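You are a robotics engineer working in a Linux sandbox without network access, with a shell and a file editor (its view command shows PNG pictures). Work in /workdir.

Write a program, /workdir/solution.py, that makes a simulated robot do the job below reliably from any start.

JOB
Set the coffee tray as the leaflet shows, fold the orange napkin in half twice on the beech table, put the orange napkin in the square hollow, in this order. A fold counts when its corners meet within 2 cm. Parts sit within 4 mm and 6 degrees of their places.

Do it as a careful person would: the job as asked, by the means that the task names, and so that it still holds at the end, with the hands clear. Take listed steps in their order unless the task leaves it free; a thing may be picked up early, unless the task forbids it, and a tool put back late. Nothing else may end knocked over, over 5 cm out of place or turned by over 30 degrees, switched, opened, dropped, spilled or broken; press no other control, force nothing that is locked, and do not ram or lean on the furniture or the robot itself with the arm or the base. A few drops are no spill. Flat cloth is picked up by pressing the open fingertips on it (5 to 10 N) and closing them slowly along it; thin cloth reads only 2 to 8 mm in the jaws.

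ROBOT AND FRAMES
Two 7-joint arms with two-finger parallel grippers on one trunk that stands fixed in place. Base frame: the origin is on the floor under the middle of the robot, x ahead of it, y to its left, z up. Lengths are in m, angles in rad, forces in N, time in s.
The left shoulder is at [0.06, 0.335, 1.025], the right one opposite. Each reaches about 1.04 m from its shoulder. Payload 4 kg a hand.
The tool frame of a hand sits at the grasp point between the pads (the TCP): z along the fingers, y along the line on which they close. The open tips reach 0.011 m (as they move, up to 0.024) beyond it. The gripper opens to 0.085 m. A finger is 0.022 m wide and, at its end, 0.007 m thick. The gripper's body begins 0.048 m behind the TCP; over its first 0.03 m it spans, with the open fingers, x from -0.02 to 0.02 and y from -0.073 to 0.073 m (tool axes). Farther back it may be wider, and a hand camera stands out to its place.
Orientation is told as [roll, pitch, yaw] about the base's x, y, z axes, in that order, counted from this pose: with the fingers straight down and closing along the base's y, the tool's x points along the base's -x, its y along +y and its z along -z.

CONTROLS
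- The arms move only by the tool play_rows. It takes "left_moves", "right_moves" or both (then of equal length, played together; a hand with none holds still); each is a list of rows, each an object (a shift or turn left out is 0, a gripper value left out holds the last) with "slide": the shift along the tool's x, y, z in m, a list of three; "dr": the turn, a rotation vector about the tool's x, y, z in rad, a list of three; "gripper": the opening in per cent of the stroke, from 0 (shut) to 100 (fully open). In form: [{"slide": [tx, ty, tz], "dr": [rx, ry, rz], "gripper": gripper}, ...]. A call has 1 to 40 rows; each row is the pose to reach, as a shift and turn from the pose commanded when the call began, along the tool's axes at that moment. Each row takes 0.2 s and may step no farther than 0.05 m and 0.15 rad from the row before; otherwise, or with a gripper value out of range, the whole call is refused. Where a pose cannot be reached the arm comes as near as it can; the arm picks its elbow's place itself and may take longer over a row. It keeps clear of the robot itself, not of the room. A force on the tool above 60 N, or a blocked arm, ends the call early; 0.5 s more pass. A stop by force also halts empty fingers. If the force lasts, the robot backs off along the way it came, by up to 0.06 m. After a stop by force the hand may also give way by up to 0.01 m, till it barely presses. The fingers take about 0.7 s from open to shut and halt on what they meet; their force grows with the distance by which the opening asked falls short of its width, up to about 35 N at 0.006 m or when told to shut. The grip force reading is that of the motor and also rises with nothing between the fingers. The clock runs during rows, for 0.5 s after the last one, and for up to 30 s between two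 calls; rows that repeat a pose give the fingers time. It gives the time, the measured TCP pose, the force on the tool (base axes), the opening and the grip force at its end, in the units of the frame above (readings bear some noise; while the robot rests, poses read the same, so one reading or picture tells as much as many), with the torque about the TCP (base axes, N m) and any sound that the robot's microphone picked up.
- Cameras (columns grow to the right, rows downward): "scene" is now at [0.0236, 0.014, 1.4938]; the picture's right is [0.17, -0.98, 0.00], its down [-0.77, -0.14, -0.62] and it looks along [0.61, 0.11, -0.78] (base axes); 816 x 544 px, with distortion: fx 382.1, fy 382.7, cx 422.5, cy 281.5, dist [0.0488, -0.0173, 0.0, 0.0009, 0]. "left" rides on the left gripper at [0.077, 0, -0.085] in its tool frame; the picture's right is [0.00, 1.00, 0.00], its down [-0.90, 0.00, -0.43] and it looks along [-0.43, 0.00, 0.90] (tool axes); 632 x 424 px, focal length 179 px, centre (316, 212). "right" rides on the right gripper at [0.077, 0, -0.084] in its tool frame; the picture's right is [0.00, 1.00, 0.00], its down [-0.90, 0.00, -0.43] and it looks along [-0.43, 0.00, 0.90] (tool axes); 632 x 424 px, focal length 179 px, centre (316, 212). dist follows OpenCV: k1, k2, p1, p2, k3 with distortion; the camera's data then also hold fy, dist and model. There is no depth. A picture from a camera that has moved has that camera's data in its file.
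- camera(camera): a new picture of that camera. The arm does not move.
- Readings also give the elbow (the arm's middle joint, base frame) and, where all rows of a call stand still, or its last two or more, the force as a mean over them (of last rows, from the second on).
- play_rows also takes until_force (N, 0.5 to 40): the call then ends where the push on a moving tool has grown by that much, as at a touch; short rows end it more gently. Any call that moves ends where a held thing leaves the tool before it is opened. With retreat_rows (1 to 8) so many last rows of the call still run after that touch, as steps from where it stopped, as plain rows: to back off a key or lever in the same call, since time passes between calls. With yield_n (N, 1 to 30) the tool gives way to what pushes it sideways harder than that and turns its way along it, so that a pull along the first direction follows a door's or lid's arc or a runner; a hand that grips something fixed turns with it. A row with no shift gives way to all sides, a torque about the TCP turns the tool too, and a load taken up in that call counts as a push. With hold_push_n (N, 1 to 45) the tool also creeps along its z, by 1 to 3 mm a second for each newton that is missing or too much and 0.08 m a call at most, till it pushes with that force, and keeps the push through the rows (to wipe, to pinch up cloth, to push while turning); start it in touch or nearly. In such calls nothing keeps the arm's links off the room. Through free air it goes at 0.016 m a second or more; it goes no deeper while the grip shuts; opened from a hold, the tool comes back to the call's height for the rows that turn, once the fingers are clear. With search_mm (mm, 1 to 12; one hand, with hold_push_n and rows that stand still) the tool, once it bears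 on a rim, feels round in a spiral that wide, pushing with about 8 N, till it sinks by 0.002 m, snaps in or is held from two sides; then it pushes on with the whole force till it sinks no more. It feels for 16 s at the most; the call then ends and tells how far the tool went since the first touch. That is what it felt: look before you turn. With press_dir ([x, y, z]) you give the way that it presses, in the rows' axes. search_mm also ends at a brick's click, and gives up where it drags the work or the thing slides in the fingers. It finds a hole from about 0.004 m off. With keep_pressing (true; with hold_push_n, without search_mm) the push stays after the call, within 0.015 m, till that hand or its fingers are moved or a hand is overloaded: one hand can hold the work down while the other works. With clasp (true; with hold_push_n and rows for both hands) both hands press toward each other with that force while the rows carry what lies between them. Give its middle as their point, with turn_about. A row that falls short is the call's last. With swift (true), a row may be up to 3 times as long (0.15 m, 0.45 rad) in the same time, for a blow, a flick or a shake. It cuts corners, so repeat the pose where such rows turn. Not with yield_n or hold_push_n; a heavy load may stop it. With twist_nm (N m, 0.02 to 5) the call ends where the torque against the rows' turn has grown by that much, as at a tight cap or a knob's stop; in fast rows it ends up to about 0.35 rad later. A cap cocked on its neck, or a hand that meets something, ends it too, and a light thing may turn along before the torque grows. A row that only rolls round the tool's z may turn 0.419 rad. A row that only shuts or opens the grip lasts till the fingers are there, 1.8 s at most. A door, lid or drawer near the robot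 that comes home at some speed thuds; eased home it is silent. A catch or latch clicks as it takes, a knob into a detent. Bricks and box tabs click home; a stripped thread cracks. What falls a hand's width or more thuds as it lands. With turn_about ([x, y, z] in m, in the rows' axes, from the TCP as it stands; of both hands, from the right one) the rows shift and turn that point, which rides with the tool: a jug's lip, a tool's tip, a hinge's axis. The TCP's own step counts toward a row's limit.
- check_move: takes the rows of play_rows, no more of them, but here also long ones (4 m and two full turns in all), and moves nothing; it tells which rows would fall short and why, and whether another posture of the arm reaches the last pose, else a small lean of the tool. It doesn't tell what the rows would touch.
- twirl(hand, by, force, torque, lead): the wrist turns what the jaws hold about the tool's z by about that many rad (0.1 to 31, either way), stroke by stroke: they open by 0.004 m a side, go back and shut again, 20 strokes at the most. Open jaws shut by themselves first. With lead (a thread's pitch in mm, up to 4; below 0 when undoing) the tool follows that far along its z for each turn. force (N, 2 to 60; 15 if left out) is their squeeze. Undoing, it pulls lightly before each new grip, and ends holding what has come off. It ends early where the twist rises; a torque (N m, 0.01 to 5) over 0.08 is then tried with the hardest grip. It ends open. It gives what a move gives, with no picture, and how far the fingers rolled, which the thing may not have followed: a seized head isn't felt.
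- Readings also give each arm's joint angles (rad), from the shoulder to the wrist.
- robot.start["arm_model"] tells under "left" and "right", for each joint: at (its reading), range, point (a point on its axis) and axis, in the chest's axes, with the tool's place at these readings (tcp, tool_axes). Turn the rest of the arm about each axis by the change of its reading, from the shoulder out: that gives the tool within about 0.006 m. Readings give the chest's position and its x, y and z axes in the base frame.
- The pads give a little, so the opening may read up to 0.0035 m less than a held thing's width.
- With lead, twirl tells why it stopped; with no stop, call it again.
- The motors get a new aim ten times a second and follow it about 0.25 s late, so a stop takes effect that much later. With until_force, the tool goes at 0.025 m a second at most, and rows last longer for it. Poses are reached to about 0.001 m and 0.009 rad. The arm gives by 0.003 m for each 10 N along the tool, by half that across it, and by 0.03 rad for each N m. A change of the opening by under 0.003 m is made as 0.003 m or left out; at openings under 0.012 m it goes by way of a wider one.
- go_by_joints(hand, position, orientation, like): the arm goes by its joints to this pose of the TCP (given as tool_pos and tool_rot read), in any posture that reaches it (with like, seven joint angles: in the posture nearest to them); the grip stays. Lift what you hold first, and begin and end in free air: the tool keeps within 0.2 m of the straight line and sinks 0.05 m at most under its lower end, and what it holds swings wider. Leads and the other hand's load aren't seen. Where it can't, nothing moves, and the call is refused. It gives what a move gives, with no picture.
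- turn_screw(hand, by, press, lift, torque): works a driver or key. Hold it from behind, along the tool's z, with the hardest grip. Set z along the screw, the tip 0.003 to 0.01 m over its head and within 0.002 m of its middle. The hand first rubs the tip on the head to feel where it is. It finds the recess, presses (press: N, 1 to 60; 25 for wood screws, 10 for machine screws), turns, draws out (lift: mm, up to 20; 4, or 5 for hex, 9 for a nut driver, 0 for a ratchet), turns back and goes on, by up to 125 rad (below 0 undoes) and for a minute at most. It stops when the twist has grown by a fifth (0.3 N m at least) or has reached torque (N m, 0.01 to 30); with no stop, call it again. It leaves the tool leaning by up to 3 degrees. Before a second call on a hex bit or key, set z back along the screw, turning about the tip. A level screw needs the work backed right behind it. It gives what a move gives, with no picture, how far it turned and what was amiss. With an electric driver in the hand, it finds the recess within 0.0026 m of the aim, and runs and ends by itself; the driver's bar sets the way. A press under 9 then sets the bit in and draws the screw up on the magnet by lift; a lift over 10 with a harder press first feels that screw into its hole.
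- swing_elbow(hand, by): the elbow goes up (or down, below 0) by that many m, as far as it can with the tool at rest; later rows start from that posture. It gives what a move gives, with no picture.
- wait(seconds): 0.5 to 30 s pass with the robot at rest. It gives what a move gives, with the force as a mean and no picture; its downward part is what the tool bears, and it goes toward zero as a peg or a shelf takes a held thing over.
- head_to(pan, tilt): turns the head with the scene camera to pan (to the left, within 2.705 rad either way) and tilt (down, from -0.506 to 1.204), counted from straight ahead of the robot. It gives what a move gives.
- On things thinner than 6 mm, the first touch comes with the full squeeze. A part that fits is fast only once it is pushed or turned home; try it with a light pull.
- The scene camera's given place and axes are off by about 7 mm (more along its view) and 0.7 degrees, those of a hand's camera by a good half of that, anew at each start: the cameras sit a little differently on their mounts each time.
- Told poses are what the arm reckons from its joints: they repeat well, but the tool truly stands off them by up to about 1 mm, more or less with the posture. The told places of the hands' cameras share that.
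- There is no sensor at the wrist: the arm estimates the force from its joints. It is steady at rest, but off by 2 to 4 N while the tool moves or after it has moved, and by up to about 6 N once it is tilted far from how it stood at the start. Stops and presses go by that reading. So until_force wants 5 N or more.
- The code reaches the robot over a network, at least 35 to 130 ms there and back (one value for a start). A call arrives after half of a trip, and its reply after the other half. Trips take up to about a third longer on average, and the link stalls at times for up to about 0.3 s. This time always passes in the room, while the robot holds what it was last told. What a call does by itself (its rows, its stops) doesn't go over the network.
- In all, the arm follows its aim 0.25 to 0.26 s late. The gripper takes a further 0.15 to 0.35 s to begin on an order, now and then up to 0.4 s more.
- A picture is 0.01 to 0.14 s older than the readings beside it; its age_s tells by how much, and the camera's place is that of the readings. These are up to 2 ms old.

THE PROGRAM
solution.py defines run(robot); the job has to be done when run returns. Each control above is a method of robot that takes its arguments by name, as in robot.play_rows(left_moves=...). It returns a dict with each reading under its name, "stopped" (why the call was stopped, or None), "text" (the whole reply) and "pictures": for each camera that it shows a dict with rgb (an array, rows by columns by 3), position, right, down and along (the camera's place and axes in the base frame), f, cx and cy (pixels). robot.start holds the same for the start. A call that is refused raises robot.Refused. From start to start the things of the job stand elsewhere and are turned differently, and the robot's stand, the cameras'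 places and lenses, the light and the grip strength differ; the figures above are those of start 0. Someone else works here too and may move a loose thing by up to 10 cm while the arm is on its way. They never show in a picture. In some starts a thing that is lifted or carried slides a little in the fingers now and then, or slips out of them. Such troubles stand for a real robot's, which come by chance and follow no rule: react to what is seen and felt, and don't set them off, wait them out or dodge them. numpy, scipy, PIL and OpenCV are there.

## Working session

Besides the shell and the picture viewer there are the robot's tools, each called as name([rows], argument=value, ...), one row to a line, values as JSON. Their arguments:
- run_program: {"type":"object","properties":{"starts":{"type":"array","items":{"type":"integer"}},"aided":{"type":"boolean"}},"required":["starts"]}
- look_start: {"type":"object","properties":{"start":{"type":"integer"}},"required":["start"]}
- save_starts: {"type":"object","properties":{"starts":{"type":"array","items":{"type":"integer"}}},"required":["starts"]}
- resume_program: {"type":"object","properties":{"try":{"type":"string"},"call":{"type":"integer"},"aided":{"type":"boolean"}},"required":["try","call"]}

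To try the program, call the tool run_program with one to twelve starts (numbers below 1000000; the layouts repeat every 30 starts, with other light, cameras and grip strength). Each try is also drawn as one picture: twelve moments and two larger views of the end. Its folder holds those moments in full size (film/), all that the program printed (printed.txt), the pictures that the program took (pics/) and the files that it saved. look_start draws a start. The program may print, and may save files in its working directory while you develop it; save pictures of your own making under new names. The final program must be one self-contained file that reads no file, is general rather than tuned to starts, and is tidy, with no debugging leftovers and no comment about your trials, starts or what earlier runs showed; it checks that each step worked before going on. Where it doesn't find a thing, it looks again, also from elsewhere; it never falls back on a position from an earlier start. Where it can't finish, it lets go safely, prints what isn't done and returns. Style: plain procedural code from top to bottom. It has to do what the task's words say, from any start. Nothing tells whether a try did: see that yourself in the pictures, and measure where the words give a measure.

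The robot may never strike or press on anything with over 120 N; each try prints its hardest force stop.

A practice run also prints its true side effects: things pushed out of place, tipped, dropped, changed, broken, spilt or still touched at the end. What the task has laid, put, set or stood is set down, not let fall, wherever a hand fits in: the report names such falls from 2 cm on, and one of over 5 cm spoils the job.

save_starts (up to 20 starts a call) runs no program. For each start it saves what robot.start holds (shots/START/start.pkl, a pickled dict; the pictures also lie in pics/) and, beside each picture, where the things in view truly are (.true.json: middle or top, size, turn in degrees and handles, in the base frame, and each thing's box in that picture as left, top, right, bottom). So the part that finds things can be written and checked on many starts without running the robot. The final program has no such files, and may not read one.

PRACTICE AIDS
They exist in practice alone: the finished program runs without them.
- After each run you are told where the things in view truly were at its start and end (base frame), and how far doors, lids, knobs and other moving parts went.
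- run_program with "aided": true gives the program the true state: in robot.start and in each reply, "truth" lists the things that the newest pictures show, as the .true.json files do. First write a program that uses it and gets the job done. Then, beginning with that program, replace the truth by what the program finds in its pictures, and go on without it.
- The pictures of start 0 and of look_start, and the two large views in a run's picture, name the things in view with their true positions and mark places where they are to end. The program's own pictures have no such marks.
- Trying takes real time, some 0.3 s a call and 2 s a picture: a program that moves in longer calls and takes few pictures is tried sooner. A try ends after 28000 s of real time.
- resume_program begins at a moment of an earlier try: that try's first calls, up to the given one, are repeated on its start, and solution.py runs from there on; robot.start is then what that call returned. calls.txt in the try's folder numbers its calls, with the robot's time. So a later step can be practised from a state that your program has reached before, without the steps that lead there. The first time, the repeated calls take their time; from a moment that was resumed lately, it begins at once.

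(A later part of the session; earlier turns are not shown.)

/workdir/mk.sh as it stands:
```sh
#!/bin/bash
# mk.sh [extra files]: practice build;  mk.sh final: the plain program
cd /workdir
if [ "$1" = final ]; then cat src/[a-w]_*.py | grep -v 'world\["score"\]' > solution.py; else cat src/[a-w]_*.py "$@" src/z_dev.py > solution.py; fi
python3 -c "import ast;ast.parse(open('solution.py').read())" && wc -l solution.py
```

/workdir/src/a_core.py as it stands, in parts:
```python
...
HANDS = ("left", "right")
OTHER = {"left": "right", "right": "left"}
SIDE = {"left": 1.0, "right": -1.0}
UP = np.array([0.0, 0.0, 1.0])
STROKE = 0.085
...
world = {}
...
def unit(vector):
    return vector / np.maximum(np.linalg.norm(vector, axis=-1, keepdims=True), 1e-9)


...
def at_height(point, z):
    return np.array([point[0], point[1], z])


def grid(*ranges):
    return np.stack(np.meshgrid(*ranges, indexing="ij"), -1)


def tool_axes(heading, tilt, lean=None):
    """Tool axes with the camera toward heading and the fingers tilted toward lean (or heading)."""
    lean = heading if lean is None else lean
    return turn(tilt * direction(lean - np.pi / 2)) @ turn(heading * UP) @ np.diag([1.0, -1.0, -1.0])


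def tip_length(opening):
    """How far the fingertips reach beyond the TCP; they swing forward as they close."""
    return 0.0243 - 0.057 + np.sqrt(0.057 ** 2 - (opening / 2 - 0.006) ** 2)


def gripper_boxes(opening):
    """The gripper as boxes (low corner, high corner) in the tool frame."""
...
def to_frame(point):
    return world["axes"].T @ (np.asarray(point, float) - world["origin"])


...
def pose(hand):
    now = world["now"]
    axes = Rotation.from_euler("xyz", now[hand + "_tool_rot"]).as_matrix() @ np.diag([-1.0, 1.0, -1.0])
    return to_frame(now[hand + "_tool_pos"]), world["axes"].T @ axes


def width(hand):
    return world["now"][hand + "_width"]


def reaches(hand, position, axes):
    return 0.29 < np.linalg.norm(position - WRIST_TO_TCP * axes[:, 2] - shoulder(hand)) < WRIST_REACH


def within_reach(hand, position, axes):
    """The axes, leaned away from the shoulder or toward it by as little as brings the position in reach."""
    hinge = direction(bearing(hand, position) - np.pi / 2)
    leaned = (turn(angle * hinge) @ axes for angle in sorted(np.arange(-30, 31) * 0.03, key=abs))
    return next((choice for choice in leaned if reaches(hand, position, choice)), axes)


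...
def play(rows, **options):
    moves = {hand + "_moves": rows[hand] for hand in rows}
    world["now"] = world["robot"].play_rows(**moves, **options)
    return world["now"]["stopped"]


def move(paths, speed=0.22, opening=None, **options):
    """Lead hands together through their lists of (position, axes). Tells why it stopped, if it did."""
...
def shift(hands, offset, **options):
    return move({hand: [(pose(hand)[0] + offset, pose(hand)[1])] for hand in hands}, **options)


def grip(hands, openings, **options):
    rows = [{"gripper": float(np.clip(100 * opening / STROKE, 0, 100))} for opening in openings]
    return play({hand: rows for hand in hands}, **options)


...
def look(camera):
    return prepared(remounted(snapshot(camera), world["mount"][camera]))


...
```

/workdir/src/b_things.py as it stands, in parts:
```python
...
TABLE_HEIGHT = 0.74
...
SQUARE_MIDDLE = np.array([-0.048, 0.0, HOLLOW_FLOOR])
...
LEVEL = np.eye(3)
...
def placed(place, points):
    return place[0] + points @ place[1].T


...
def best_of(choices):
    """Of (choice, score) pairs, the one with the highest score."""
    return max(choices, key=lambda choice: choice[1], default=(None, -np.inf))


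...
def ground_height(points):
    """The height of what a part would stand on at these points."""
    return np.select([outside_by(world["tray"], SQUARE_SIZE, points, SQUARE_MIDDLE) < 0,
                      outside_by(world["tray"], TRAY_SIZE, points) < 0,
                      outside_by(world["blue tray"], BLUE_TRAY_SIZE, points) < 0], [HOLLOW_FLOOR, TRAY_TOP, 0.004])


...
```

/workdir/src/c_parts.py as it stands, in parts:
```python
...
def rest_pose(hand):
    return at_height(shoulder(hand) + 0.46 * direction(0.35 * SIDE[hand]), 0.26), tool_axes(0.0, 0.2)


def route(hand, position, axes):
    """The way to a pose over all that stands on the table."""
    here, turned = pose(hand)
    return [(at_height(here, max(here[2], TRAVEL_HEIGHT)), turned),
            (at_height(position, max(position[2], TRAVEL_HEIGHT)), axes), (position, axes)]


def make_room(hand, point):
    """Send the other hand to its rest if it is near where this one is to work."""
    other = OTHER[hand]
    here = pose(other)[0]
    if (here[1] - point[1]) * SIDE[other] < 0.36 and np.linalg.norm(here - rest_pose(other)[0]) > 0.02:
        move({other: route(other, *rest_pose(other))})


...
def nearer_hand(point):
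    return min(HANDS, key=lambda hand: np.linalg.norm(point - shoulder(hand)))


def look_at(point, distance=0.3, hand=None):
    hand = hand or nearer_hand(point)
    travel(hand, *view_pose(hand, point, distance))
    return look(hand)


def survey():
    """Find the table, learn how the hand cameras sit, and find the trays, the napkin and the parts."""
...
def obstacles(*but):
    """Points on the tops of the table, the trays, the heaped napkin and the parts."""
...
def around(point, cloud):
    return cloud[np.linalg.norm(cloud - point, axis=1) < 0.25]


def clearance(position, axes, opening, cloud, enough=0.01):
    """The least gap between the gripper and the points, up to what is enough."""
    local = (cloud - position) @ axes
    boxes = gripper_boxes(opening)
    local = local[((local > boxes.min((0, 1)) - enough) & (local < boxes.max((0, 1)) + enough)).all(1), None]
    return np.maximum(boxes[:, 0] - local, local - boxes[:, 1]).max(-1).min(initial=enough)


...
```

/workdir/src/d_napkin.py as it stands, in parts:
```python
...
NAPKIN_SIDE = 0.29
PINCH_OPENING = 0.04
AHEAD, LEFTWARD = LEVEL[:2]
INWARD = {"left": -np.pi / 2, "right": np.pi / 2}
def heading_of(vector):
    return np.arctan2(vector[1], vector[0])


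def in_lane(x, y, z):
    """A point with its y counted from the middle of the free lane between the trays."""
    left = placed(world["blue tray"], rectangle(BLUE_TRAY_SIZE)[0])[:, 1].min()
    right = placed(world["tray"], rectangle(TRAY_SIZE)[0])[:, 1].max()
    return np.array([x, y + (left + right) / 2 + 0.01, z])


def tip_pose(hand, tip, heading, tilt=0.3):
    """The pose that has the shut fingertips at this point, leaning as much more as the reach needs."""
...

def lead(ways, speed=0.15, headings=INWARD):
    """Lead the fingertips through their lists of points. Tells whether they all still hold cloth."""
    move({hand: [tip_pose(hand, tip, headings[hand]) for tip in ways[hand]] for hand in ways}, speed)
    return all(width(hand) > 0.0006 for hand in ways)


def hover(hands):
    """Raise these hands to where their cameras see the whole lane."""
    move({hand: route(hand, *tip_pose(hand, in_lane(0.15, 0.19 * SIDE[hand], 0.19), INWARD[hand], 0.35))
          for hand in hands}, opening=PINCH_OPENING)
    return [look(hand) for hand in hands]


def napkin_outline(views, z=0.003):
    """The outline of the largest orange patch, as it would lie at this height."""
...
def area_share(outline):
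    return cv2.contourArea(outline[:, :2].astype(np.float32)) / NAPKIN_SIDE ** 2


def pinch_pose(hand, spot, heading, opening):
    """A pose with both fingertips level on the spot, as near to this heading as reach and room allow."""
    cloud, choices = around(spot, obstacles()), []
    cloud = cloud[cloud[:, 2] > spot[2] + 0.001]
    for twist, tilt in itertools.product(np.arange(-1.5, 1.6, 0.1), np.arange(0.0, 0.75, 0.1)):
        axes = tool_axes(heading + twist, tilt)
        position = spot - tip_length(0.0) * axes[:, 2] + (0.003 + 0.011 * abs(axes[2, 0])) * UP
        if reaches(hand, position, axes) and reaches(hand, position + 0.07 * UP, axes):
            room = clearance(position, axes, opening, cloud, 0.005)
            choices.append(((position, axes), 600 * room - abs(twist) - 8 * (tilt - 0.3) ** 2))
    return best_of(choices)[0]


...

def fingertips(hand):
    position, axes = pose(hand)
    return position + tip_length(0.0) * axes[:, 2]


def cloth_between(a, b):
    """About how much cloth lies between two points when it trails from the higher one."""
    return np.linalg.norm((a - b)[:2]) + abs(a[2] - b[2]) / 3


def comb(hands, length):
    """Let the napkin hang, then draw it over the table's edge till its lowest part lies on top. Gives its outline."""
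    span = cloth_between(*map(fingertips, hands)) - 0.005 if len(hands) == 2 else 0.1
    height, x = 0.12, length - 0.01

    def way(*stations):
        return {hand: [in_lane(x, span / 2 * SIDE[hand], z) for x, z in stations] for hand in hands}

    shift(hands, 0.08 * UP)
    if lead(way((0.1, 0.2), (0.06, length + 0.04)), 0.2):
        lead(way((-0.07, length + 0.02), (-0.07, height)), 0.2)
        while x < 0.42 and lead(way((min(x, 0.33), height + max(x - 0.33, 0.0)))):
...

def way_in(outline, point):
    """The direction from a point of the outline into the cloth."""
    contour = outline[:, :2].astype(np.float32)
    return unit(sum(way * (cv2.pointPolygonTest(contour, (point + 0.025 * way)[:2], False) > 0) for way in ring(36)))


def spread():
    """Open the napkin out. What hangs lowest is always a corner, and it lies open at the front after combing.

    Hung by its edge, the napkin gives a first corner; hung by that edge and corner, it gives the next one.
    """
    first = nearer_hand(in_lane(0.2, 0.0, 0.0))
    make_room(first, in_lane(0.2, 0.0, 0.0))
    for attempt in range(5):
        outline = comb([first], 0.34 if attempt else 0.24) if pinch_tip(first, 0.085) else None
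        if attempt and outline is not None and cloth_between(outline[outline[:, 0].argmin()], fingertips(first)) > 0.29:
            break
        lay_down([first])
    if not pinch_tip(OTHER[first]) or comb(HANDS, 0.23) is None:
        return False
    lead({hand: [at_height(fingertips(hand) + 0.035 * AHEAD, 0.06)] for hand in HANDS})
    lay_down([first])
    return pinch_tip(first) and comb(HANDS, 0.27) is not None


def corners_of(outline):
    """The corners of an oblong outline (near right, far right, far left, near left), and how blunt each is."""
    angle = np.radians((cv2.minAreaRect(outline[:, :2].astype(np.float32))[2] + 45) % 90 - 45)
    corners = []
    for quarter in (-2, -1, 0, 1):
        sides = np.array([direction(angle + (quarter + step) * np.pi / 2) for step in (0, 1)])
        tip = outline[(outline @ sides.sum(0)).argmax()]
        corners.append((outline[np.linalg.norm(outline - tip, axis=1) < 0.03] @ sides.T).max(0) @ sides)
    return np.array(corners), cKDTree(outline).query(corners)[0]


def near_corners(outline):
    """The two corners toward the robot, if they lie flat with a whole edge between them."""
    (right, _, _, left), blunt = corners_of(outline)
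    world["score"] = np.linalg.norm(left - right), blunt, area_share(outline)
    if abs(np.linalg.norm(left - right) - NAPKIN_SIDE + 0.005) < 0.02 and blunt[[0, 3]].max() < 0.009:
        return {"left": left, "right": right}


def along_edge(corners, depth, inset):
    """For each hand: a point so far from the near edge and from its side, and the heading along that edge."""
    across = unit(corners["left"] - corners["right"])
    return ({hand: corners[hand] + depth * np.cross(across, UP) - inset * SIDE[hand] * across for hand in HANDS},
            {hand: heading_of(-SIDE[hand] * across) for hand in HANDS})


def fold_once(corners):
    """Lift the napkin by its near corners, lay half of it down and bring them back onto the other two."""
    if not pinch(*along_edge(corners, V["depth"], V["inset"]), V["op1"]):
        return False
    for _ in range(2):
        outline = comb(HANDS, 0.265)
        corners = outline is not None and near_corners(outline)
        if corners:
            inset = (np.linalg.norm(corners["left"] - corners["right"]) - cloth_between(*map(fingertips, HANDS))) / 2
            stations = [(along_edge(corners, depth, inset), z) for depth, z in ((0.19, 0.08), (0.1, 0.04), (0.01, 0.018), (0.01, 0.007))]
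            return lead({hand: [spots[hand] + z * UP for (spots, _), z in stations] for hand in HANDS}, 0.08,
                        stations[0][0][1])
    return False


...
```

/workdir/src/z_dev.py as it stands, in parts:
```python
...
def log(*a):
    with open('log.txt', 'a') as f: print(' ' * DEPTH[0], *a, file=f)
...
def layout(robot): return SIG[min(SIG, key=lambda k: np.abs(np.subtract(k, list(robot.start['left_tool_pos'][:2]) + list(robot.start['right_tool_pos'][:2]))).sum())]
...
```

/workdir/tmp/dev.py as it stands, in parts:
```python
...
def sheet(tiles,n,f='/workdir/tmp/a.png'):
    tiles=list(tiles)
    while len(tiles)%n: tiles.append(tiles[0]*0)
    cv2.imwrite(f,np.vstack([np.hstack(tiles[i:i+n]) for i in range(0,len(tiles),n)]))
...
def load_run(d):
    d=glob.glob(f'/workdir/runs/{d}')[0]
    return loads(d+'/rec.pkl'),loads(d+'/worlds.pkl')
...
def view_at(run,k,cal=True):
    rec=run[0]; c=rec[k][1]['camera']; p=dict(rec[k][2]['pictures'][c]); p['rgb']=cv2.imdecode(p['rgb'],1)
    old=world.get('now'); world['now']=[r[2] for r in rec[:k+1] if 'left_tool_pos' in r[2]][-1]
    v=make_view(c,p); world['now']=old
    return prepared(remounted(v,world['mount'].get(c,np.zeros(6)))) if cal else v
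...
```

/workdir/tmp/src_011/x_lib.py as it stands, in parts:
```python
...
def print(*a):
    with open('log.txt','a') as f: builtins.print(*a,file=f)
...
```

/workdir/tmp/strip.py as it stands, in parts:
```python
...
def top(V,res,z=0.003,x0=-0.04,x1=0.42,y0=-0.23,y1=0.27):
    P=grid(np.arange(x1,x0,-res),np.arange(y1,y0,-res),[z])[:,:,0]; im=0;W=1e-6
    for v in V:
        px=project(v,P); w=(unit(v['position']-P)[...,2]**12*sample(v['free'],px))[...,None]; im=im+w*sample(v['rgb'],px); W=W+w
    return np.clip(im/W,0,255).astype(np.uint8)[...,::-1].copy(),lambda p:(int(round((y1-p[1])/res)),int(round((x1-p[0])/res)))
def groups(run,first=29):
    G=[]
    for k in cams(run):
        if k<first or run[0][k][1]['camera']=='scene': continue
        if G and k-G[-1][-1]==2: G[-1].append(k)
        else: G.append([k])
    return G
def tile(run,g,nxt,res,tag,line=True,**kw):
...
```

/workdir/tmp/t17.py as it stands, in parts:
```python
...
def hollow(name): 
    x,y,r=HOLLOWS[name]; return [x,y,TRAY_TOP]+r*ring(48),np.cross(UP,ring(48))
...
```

```bash
cd /workdir && cp -r src tmp/src_015 && python3 - <<'E'
s=open('src/d_napkin.py').read()
head=s[:s.index('def lead(')]
mid=s[s.index('def hover('):s.index('def pinch_pose(')]
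corn=s[s.index('def corners_of('):s.index('def fold_once(')]
way=s[s.index('def way_in('):s.index('def spread(')]
new=head+'''def fingertips(hand):
    position, axes = pose(hand)
    return position + tip_length(0.0) * axes[:, 2]


def holding():
    return [hand for hand in HANDS if 0.001 < width(hand) < 0.015]


def lead(ways, speed=0.15, headings=INWARD, tilt=0.3):
    """Lead the fingertips through their lists of points. Tells whether they all still hold cloth."""
    move({hand: [tip_pose(hand, tip, headings[hand], tilt) for tip in ways[hand]] for hand in ways}, speed)
    return all(hand in holding() for hand in ways)


def tilt_for(span):
    """How far the hands lean apart so that their cameras have room when their tips are this far apart."""
    return np.interp(span, [0.08, 0.22], [0.7, 0.3])


'''+mid+'''def pinch_pose(hand, spot, heading, tilt, opening, others=()):
    """A pose with both fingertips level on the spot, as near to this heading and tilt as reach and room allow."""
    cloud, choices = around(spot, obstacles()), []
    cloud = cloud[cloud[:, 2] > spot[2] + 0.001]
    body = np.vstack([grid(*np.linspace(*box, 4).T).reshape(-1, 3) for box in gripper_boxes(opening)])
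    bodies = np.vstack([np.zeros((0, 3))] + [placed(other, body) for other in others])
    for twist, lean in itertools.product(np.arange(-1.5, 1.6, 0.1), np.arange(0.0, 0.75, 0.1)):
        axes = tool_axes(heading + twist, lean)
        position = spot - tip_length(0.0) * axes[:, 2] + (0.003 + 0.011 * abs(axes[2, 0])) * UP
        if reaches(hand, position, axes) and reaches(hand, position + 0.07 * UP, axes) \\
                and clearance(position, axes, opening, bodies, 0.03) > 0.025:
            room = clearance(position, axes, opening, cloud, 0.005)
            choices.append(((position, axes), 600 * room - abs(twist) - 8 * (lean - tilt) ** 2))
    return best_of(choices)[0]


def pinch(spots, headings, tilts, opening=PINCH_OPENING, creep=0.0):
    """Press the open fingertips on the cloth, shut them slowly and lift a little. Gives the hands that hold cloth."""
    poses = {}
    for hand, spot in spots.items():
        found = pinch_pose(hand, at_height(spot, ground_height(spot)), headings[hand], tilts[hand], opening, poses.values())
        if found:
            poses[hand] = found
    if not poses:
        return []
    if len(poses) == 1:
        make_room(*next((hand, spots[hand]) for hand in poses))
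    move({hand: [(pose(hand)[0], axes), (position + 0.07 * UP, axes), (position + 0.07 * UP, axes), (position, axes)]
          for hand, (position, axes) in poses.items()}, speed=0.15, opening=opening)
    play({hand: [{"gripper": 100 * share * opening / STROKE, "slide": [0, creep * (1 - share) * opening / 2, 0]}
                 for share in ((1, 1, 1, 0.8, 0.6, 0.4, 0.2, 0) if not creep else (1, 1, *np.linspace(1, 0, 13)))] for hand in poses}, hold_push_n=7)
    shift(poses, 0.025 * UP, speed=0.08)
    return holding()


def release(hands, sweep=np.zeros(3)):
    grip(hands, [PINCH_OPENING / 2, PINCH_OPENING])
    move({hand: [(pose(hand)[0] + sweep + z * UP, pose(hand)[1]) for z in (0.0, 0.06)] for hand in hands}, 0.1)


def tip_span():
    return np.linalg.norm(fingertips("left") - fingertips("right"))


def abreast(hands, span, *stations):
    """Lead the hands side by side through these places (x, z) of the lane."""
    return lead({hand: [in_lane(x, span / 2 * SIDE[hand], z) for x, z in stations] for hand in hands}, 0.17,
                tilt=tilt_for(span) if len(hands) == 2 else 0.3)


def stretch():
    """Move the hands apart till the cloth between them is taut. Gives the span at which it is just slack."""
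    more = max(0.285 - tip_span(), 0.002) / 2
    move({hand: [(pose(hand)[0] + more * SIDE[hand] * LEFTWARD, pose(hand)[1])] for hand in HANDS}, 0.02, until_force=7)
    return tip_span() - 0.008


def comb(hands, span, length):
    """Let the napkin hang, draw it over the table's edge till all of it lies on top, and lay it down."""
    height, x = 0.12, 0.2
    abreast(hands, span, (0.04, length + 0.02), (-0.07, length + 0.02), (-0.07, height))
    while x < 0.42 and abreast(hands, span, (min(x, 0.31), height + max(x - 0.31, 0.0))):
        front = napkin_outline([look(hands[0])])[:, 0].min()
        if front > 0.022:
            break
        x += 0.06 - max(front, 0.0)
    abreast(hands, min(span, 0.26), (min(x + 0.06, 0.33), 0.015))
    release(HANDS)


'''+way+'''def likely_edge(outline):
    """Two spots that lie most likely on one edge of the napkin: at tips of its outline, with a straight run between."""
    points = outline[::4]
    arms = [unit(np.roll(points, step, 0) - points) for step in (4, -4)]
    sharp = np.clip(np.pi - np.arctan2(np.cross(*arms)[:, 2], (arms[0] * arms[1]).sum(1)) % (2 * np.pi), -0.5, 1.5)
    choices = []
    for first, count in itertools.product(range(len(points)), range(12, len(points) // 2)):
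        run = np.arange(first, first + count) % len(points)
        ends = points[run[[0, -1]]]
        chord = np.linalg.norm(ends[1] - ends[0])
        if 0.1 < chord < NAPKIN_SIDE + 0.02 and ends[:, 0].max() < 0.25:
            bend = np.abs(np.cross(points[run] - ends[0], unit(ends[1] - ends[0]))).max()
            choices.append((ends, 0.6 * chord + 0.1 * sharp[run[[0, -1]]].sum() - 2.5 * bend - 0.5 * ends[:, 0].sum()))
    ends = best_of(choices)[0]
    if ends is not None:
        spots = sorted((end + 0.022 * way_in(outline, end) for end in ends), key=lambda spot: -spot[1])
        return dict(zip(HANDS, np.maximum(spots, [0.04, -1, 0])))


def shake_out(outline):
    """Lift the napkin by what looks like an edge, stretch that, and lay it down more open than it was."""
    spots = likely_edge(outline)
    if spots:
        across = spots["left"] - spots["right"]
        skew = np.clip(heading_of(across) - np.pi / 2, -0.6, 0.6)
        hands = pinch(spots, {hand: INWARD[hand] + skew for hand in HANDS}, dict.fromkeys(HANDS, tilt_for(across[1])))
    else:
        tip = outline[outline[:, 0].argmin()]
        hand = nearer_hand(tip)
        hands = pinch({hand: tip + 0.025 * way_in(outline, tip)}, {hand: INWARD[hand] * 0.7}, {hand: 0.3})
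    if not hands:
        return release(HANDS)
    span = tip_span() if len(hands) == 2 else 0.08
    if len(hands) == 1:
        move({OTHER[hands[0]]: route(OTHER[hands[0]], *rest_pose(OTHER[hands[0]]))}, opening=PINCH_OPENING)
    shift(hands, 0.08 * UP)
    if abreast(hands, span, (0.1, 0.2), (0.06, 0.33)) and len(hands) == 2:
        span = stretch()
    comb(hands, span, np.hypot(NAPKIN_SIDE, NAPKIN_SIDE - span))


'''+corn+'''def pinch_sides(corners, depth, inset):
    return len(pinch(*along_edge(corners, depth, inset), dict.fromkeys(HANDS, 0.3))) == 2


def turn_over(corners):
    if not pinch_sides(corners, V["depth"], 0.024):
        return release(HANDS)
    span = tip_span() - 0.004
    abreast(HANDS, span, (0.1, 0.2))
    comb(HANDS, span, NAPKIN_SIDE)
    return True


def fold_once(corners):
    """Lift the napkin by its middle line, so that its halves hang together, and lay them down."""
    if not pinch_sides(corners, NAPKIN_SIDE / 2 - 0.003, V["inset"]):
        return False
    span = tip_span() - 0.002
    held = abreast(HANDS, span, (0.17, 0.18), (-0.06, 0.18), (-0.06, 0.05), (0.14, 0.04), (0.18, 0.01))
    release(HANDS, V["sweep"] * AHEAD)
    return held


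def fold_again(outline):
    """Lift the folded napkin by its middle once more, and lay it down toward the right."""
    corners = corners_of(outline)[0]
    middle, along = corners.mean(0), unit(corners[2:].mean(0) - corners[:2].mean(0))
    ahead = np.cross(along, UP)
    if V["two"]:
        reach = np.linalg.norm(corners[1:3].mean(0) - middle) - 0.018
        spots, tilts = {"left": middle + reach * ahead, "right": middle - reach * ahead}, {"left": 0.0, "right": 0.7}
    else:
        spots, tilts = {"right": middle + V["off"] * ahead}, {"right": 0.3}
    hands = pinch(spots, dict.fromkeys(HANDS, heading_of(ahead)), tilts, V["op2"])
    if len(hands) < len(spots):
        return False
    way = [(0.0, 0.135), (0.09, 0.135), (0.09, 0.135), (0.09, 0.135), (0.03, 0.085), (-0.04, 0.02), (-0.06, -0.013)]
    move({hand: [(pose(hand)[0] + y * along + z * UP, within_reach(hand, pose(hand)[0] + y * along + z * UP, pose(hand)[1])) for y, z in way] for hand in hands}, 0.1)
    held = holding() == hands
    release(hands, -V["sweep"] * along)
    if V["two"]:
        move({hand: [(pose(hand)[0] + 0.17 * SIDE[hand] * LEFTWARD + 0.08 * UP, pose(hand)[1])] for hand in hands})
    return held


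def put_napkin(outline):
    """Take the napkin by its folded right edge and draw it over the rim into the square hollow."""
    corners = corners_of(outline)[0]
    right, left = corners[:2].mean(0), corners[2:].mean(0)
    along, hand = unit(right - left), "right"
    if not pinch({hand: right - V["depth3"] * along}, {hand: heading_of(along) + np.pi / 2}, {hand: 0.3}, V["op3"], V["creep"]):
        return False
    end = np.linalg.norm(right - left) / 2 - 0.025
    way = placed(world["tray"], SQUARE_MIDDLE + [[0, 0.15, 0.035], [0, 0, 0.035], [0, -end, 0.025], [0, -end, 0.012]])
    return lead({hand: way}, 0.08, {hand: heading_of(world["tray"][1][:, 0])})
'''
open('src/d_napkin.py','w').write(new)
E
cat > src/x7.py <<'E'


TRACE = 'shake_out pinch stretch comb near_corners turn_over fold_once fold_again put_napkin'.split()
V = {}
def true_corners(): return np.array([to_frame(c) for c in TRUTH['orange napkin']['own_corners']]) * 1000
def result(tag, *extra):
    c = true_corners()[world.get('order', [0, 1, 2, 3])]
    log('RESULT', tag, c[0].round().astype(int).tolist(), *[(a - b).round().astype(int).tolist() for a, b in ((c[1], c[0]), (c[2], c[3]), (c[3], c[0]))], 'max %d' % max(np.linalg.norm(a - b) for a in c for b in c), *extra)
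def late(): return time.time() - T0 > 2100
def cycle():
    world.pop('order', None); clean = False
    for n in range(14):
        outline = napkin_outline(hover(HANDS))
        corners = near_corners(outline) if area_share(outline) > 0.6 else None
        if corners and clean: break
        if n == 13 or late(): log('RESULT spread failed', n); return
        clean = turn_over(corners) if corners else shake_out(outline)
    log('RESULT spread', n)
    c = true_corners(); near = np.argsort(c[:, 0]); tr, tl = sorted(near[:2], key=lambda i: c[i, 1]); br, bl = sorted(near[2:], key=lambda i: c[i, 1])
    world['order'] = [bl, tl, tr, br]
    ok = fold_once(corners)
    if not ok: release(HANDS); log('RESULT fold1 failed'); return
    outline = napkin_outline(hover(HANDS)); result('fold1', V['depth'], V['inset'], V['sweep'])
    ok = fold_again(outline)
    if not ok: release(HANDS)
    outline = napkin_outline(hover(HANDS), 0.006); result('fold2', ok, V['two'], V['off'], V['op2'], V['sweep'])
    if not ok: return
    ok = put_napkin(outline); w = width('right'); release(['right']); outline = napkin_outline([look_at(placed(world['tray'], SQUARE_MIDDLE), 0.25)], 0.015); result('put', ok, w, V['depth3'], V['op3'], V['creep'])
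    return outline
def run(robot):
    world.clear()
    world.update(robot=robot, now=robot.start, axes=LEVEL, origin=TABLE_HEIGHT * UP, set={}, heap=np.zeros((0, 3)))
    survey(); world['heap'] = np.zeros((0, 3)); k = layout(robot)
    for rep in range(4):
        V['depth'], V['inset'] = [(0.012, 0.02), (0.022, 0.02), (0.04, 0.02)][(k + rep) % 3]
        V['sweep'] = [0.0, 0.04][(k // 4 + rep) % 2]
        V['two'], V['off'], V['op2'] = [(0, 0.0, 0.04), (1, 0.0, 0.04), (0, -0.015, 0.06), (1, 0.0, 0.055)][(k + rep) % 4]
        V['depth3'], V['op3'], V['creep'] = [(0.012, 0.05, -1.0), (0.018, 0.06, -1.0), (0.03, 0.045, -1.0)][(k // 3 + rep) % 3]
        outline = cycle()
        if late(): return
        if outline is not None and outline[:, 1].mean() < -0.15:
            c = corners_of(outline)[0]
            if not pinch({'right': c[3] * 0.85 + c[1] * 0.15}, {'right': 0.5}, {'right': 0.3}, 0.03): return
            lead({'right': [at_height(fingertips('right'), 0.3), np.array([0.13, 0, 0.3])]}); comb(['right'], 0.08, 0.36)
E
cat > tmp/t23.py <<'E'
exec(open('/workdir/tmp/strip.py').read().split("if __name__")[0])
n=int(sys.argv[2]); res=0.42*n/1700; T=[]
for s in sys.argv[3:]:
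    s,*sel=s.split(':'); run=load_run(f'{sys.argv[1]}_start{s}'); G=groups(run)
    for i,g in enumerate(G):
        if len(g)<2 or run[0][g[0]-1][2]['left_width']<0.02 or run[0][g[0]-1][2]['right_width']<0.02: continue
        im=tile(run,g,g[-1],res,s,False,x0=-0.01,x1=0.39,y0=-0.19,y1=0.23); V=[view_at(run,k) for k in g]; px=top(V,res,x0=-0.01,x1=0.39,y0=-0.19,y1=0.23)[1]
        t=time.time(); e=likely_edge(napkin_outline(V)); 
        if e: cv2.line(im,px(e['left']),px(e['right']),(0,255,0))
        T.append(im)
print(time.time()-t)
sheet(T[:45],n,'/workdir/tmp/a.jpg')
E
python3 tmp/t23.py 015 9 0 1 2 5 6 8
```

```text
0.1095888614654541
```

View /workdir/tmp/a.jpg

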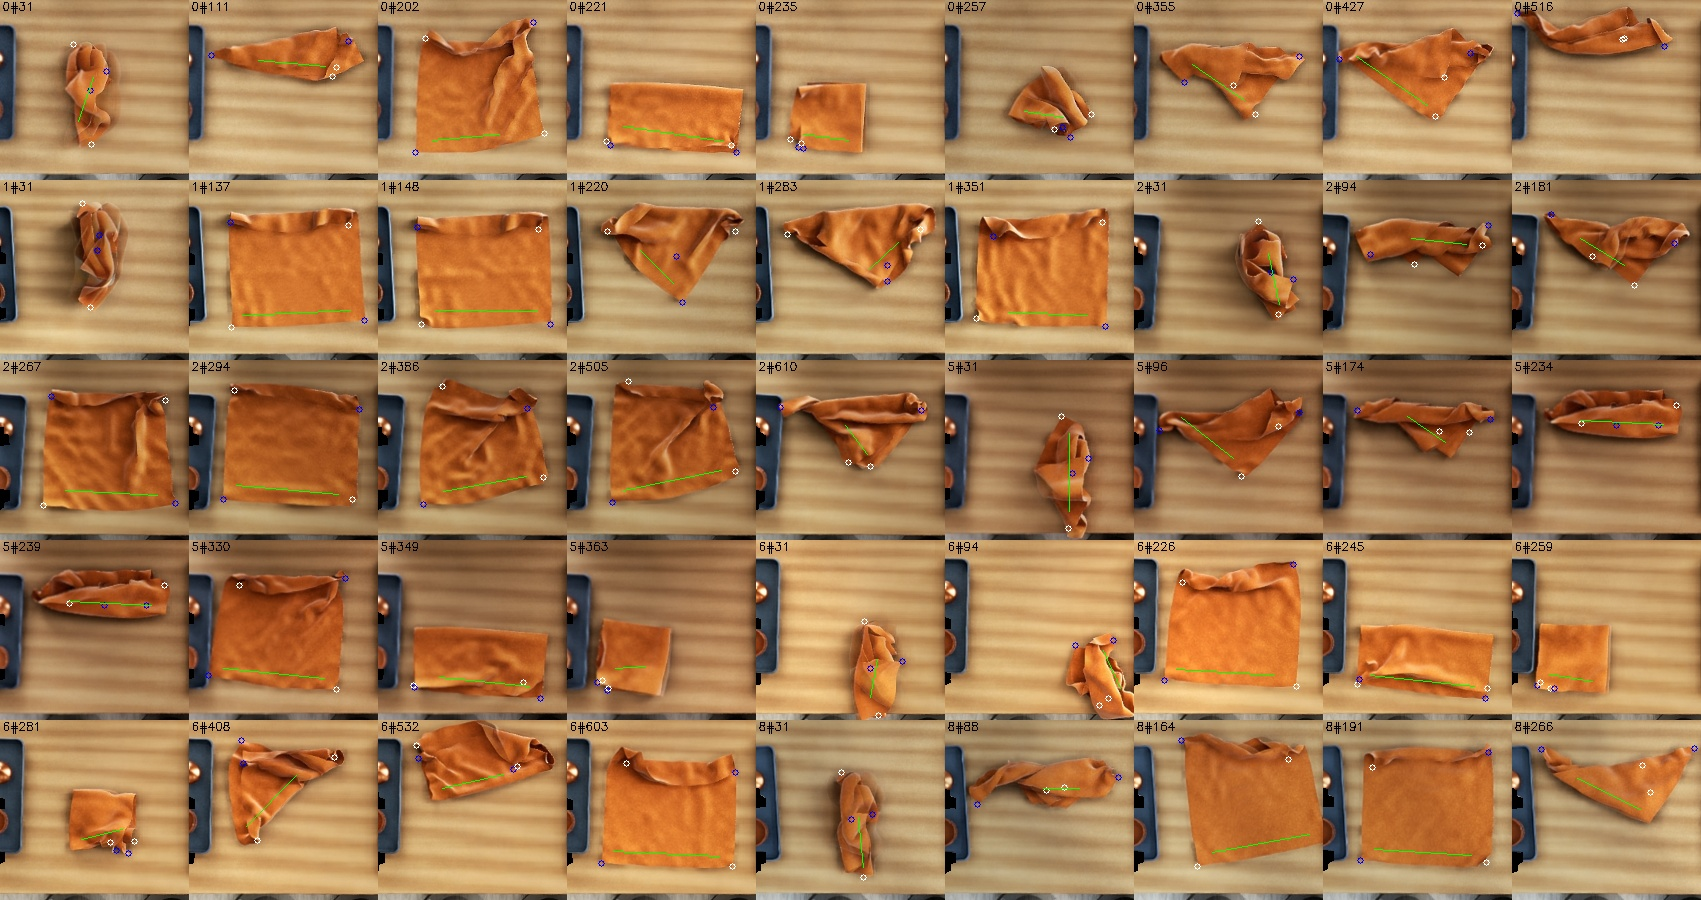

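```bash
cd /workdir && sed -i 's/for step in (4, -4)\]/for step in (-4, 4)]/' src/d_napkin.py && python3 tmp/t23.py 015 9 0 1 2 5 6 8
```

```text
0.11058855056762695
```

View /workdir/tmp/a.jpg

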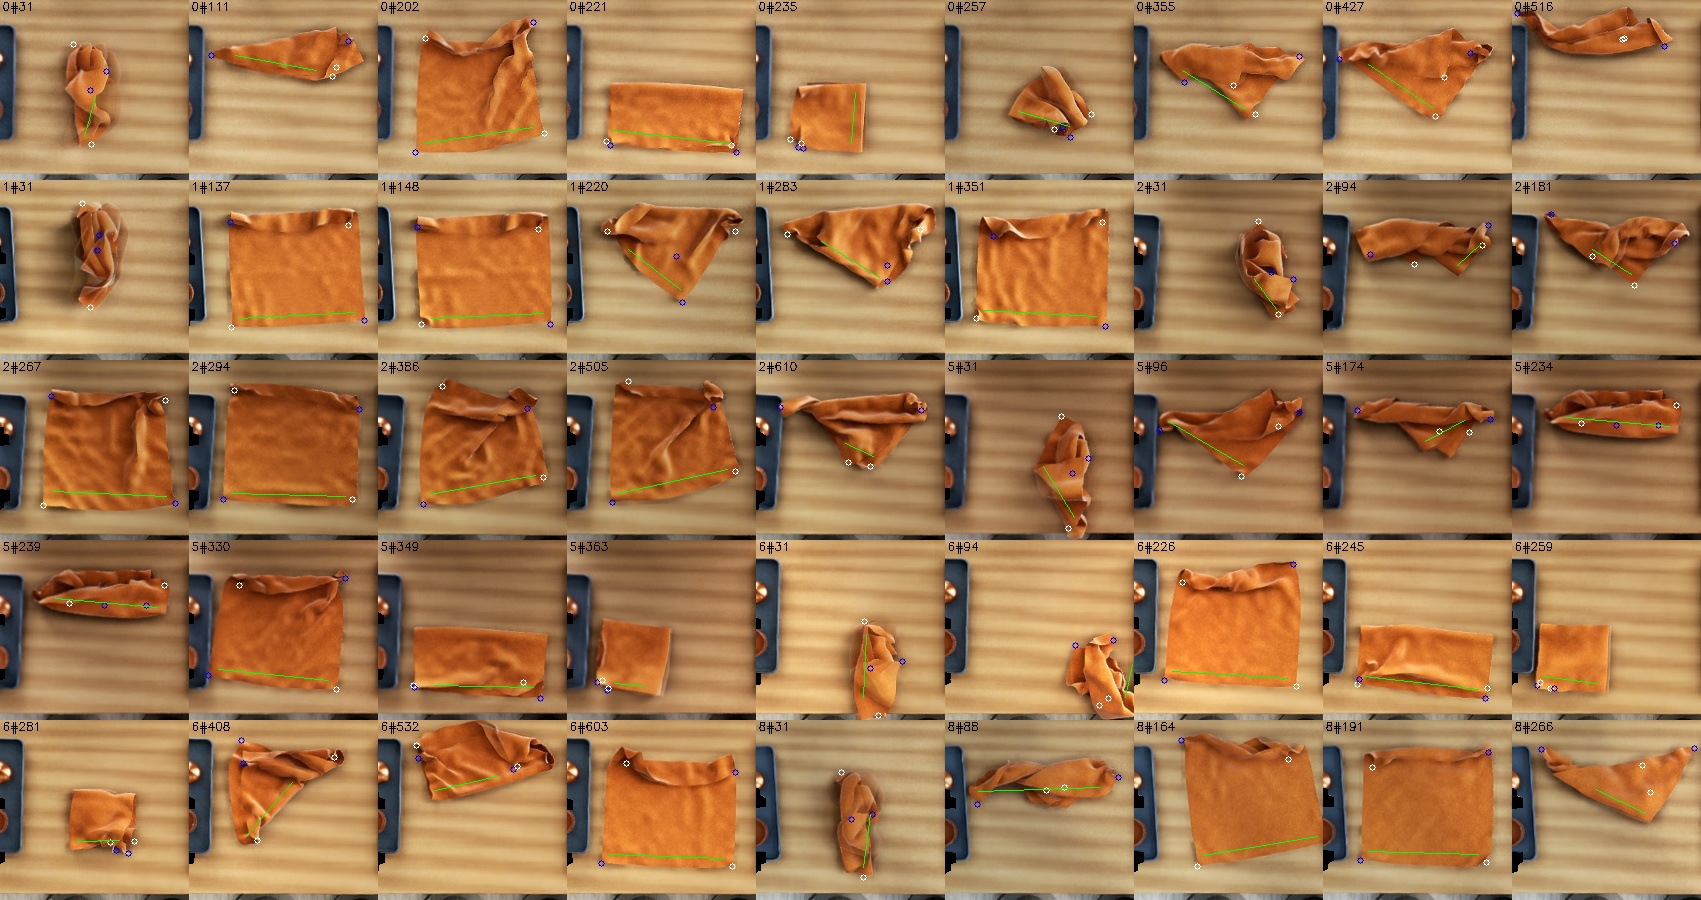

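```bash
cd /workdir && ./mk.sh src/x7.py && python3 -c "import solution" && python3 -m pyflakes solution.py 2>&1 | head
```

```text
1551 solution.py
python3.13: No module named pyflakes
```

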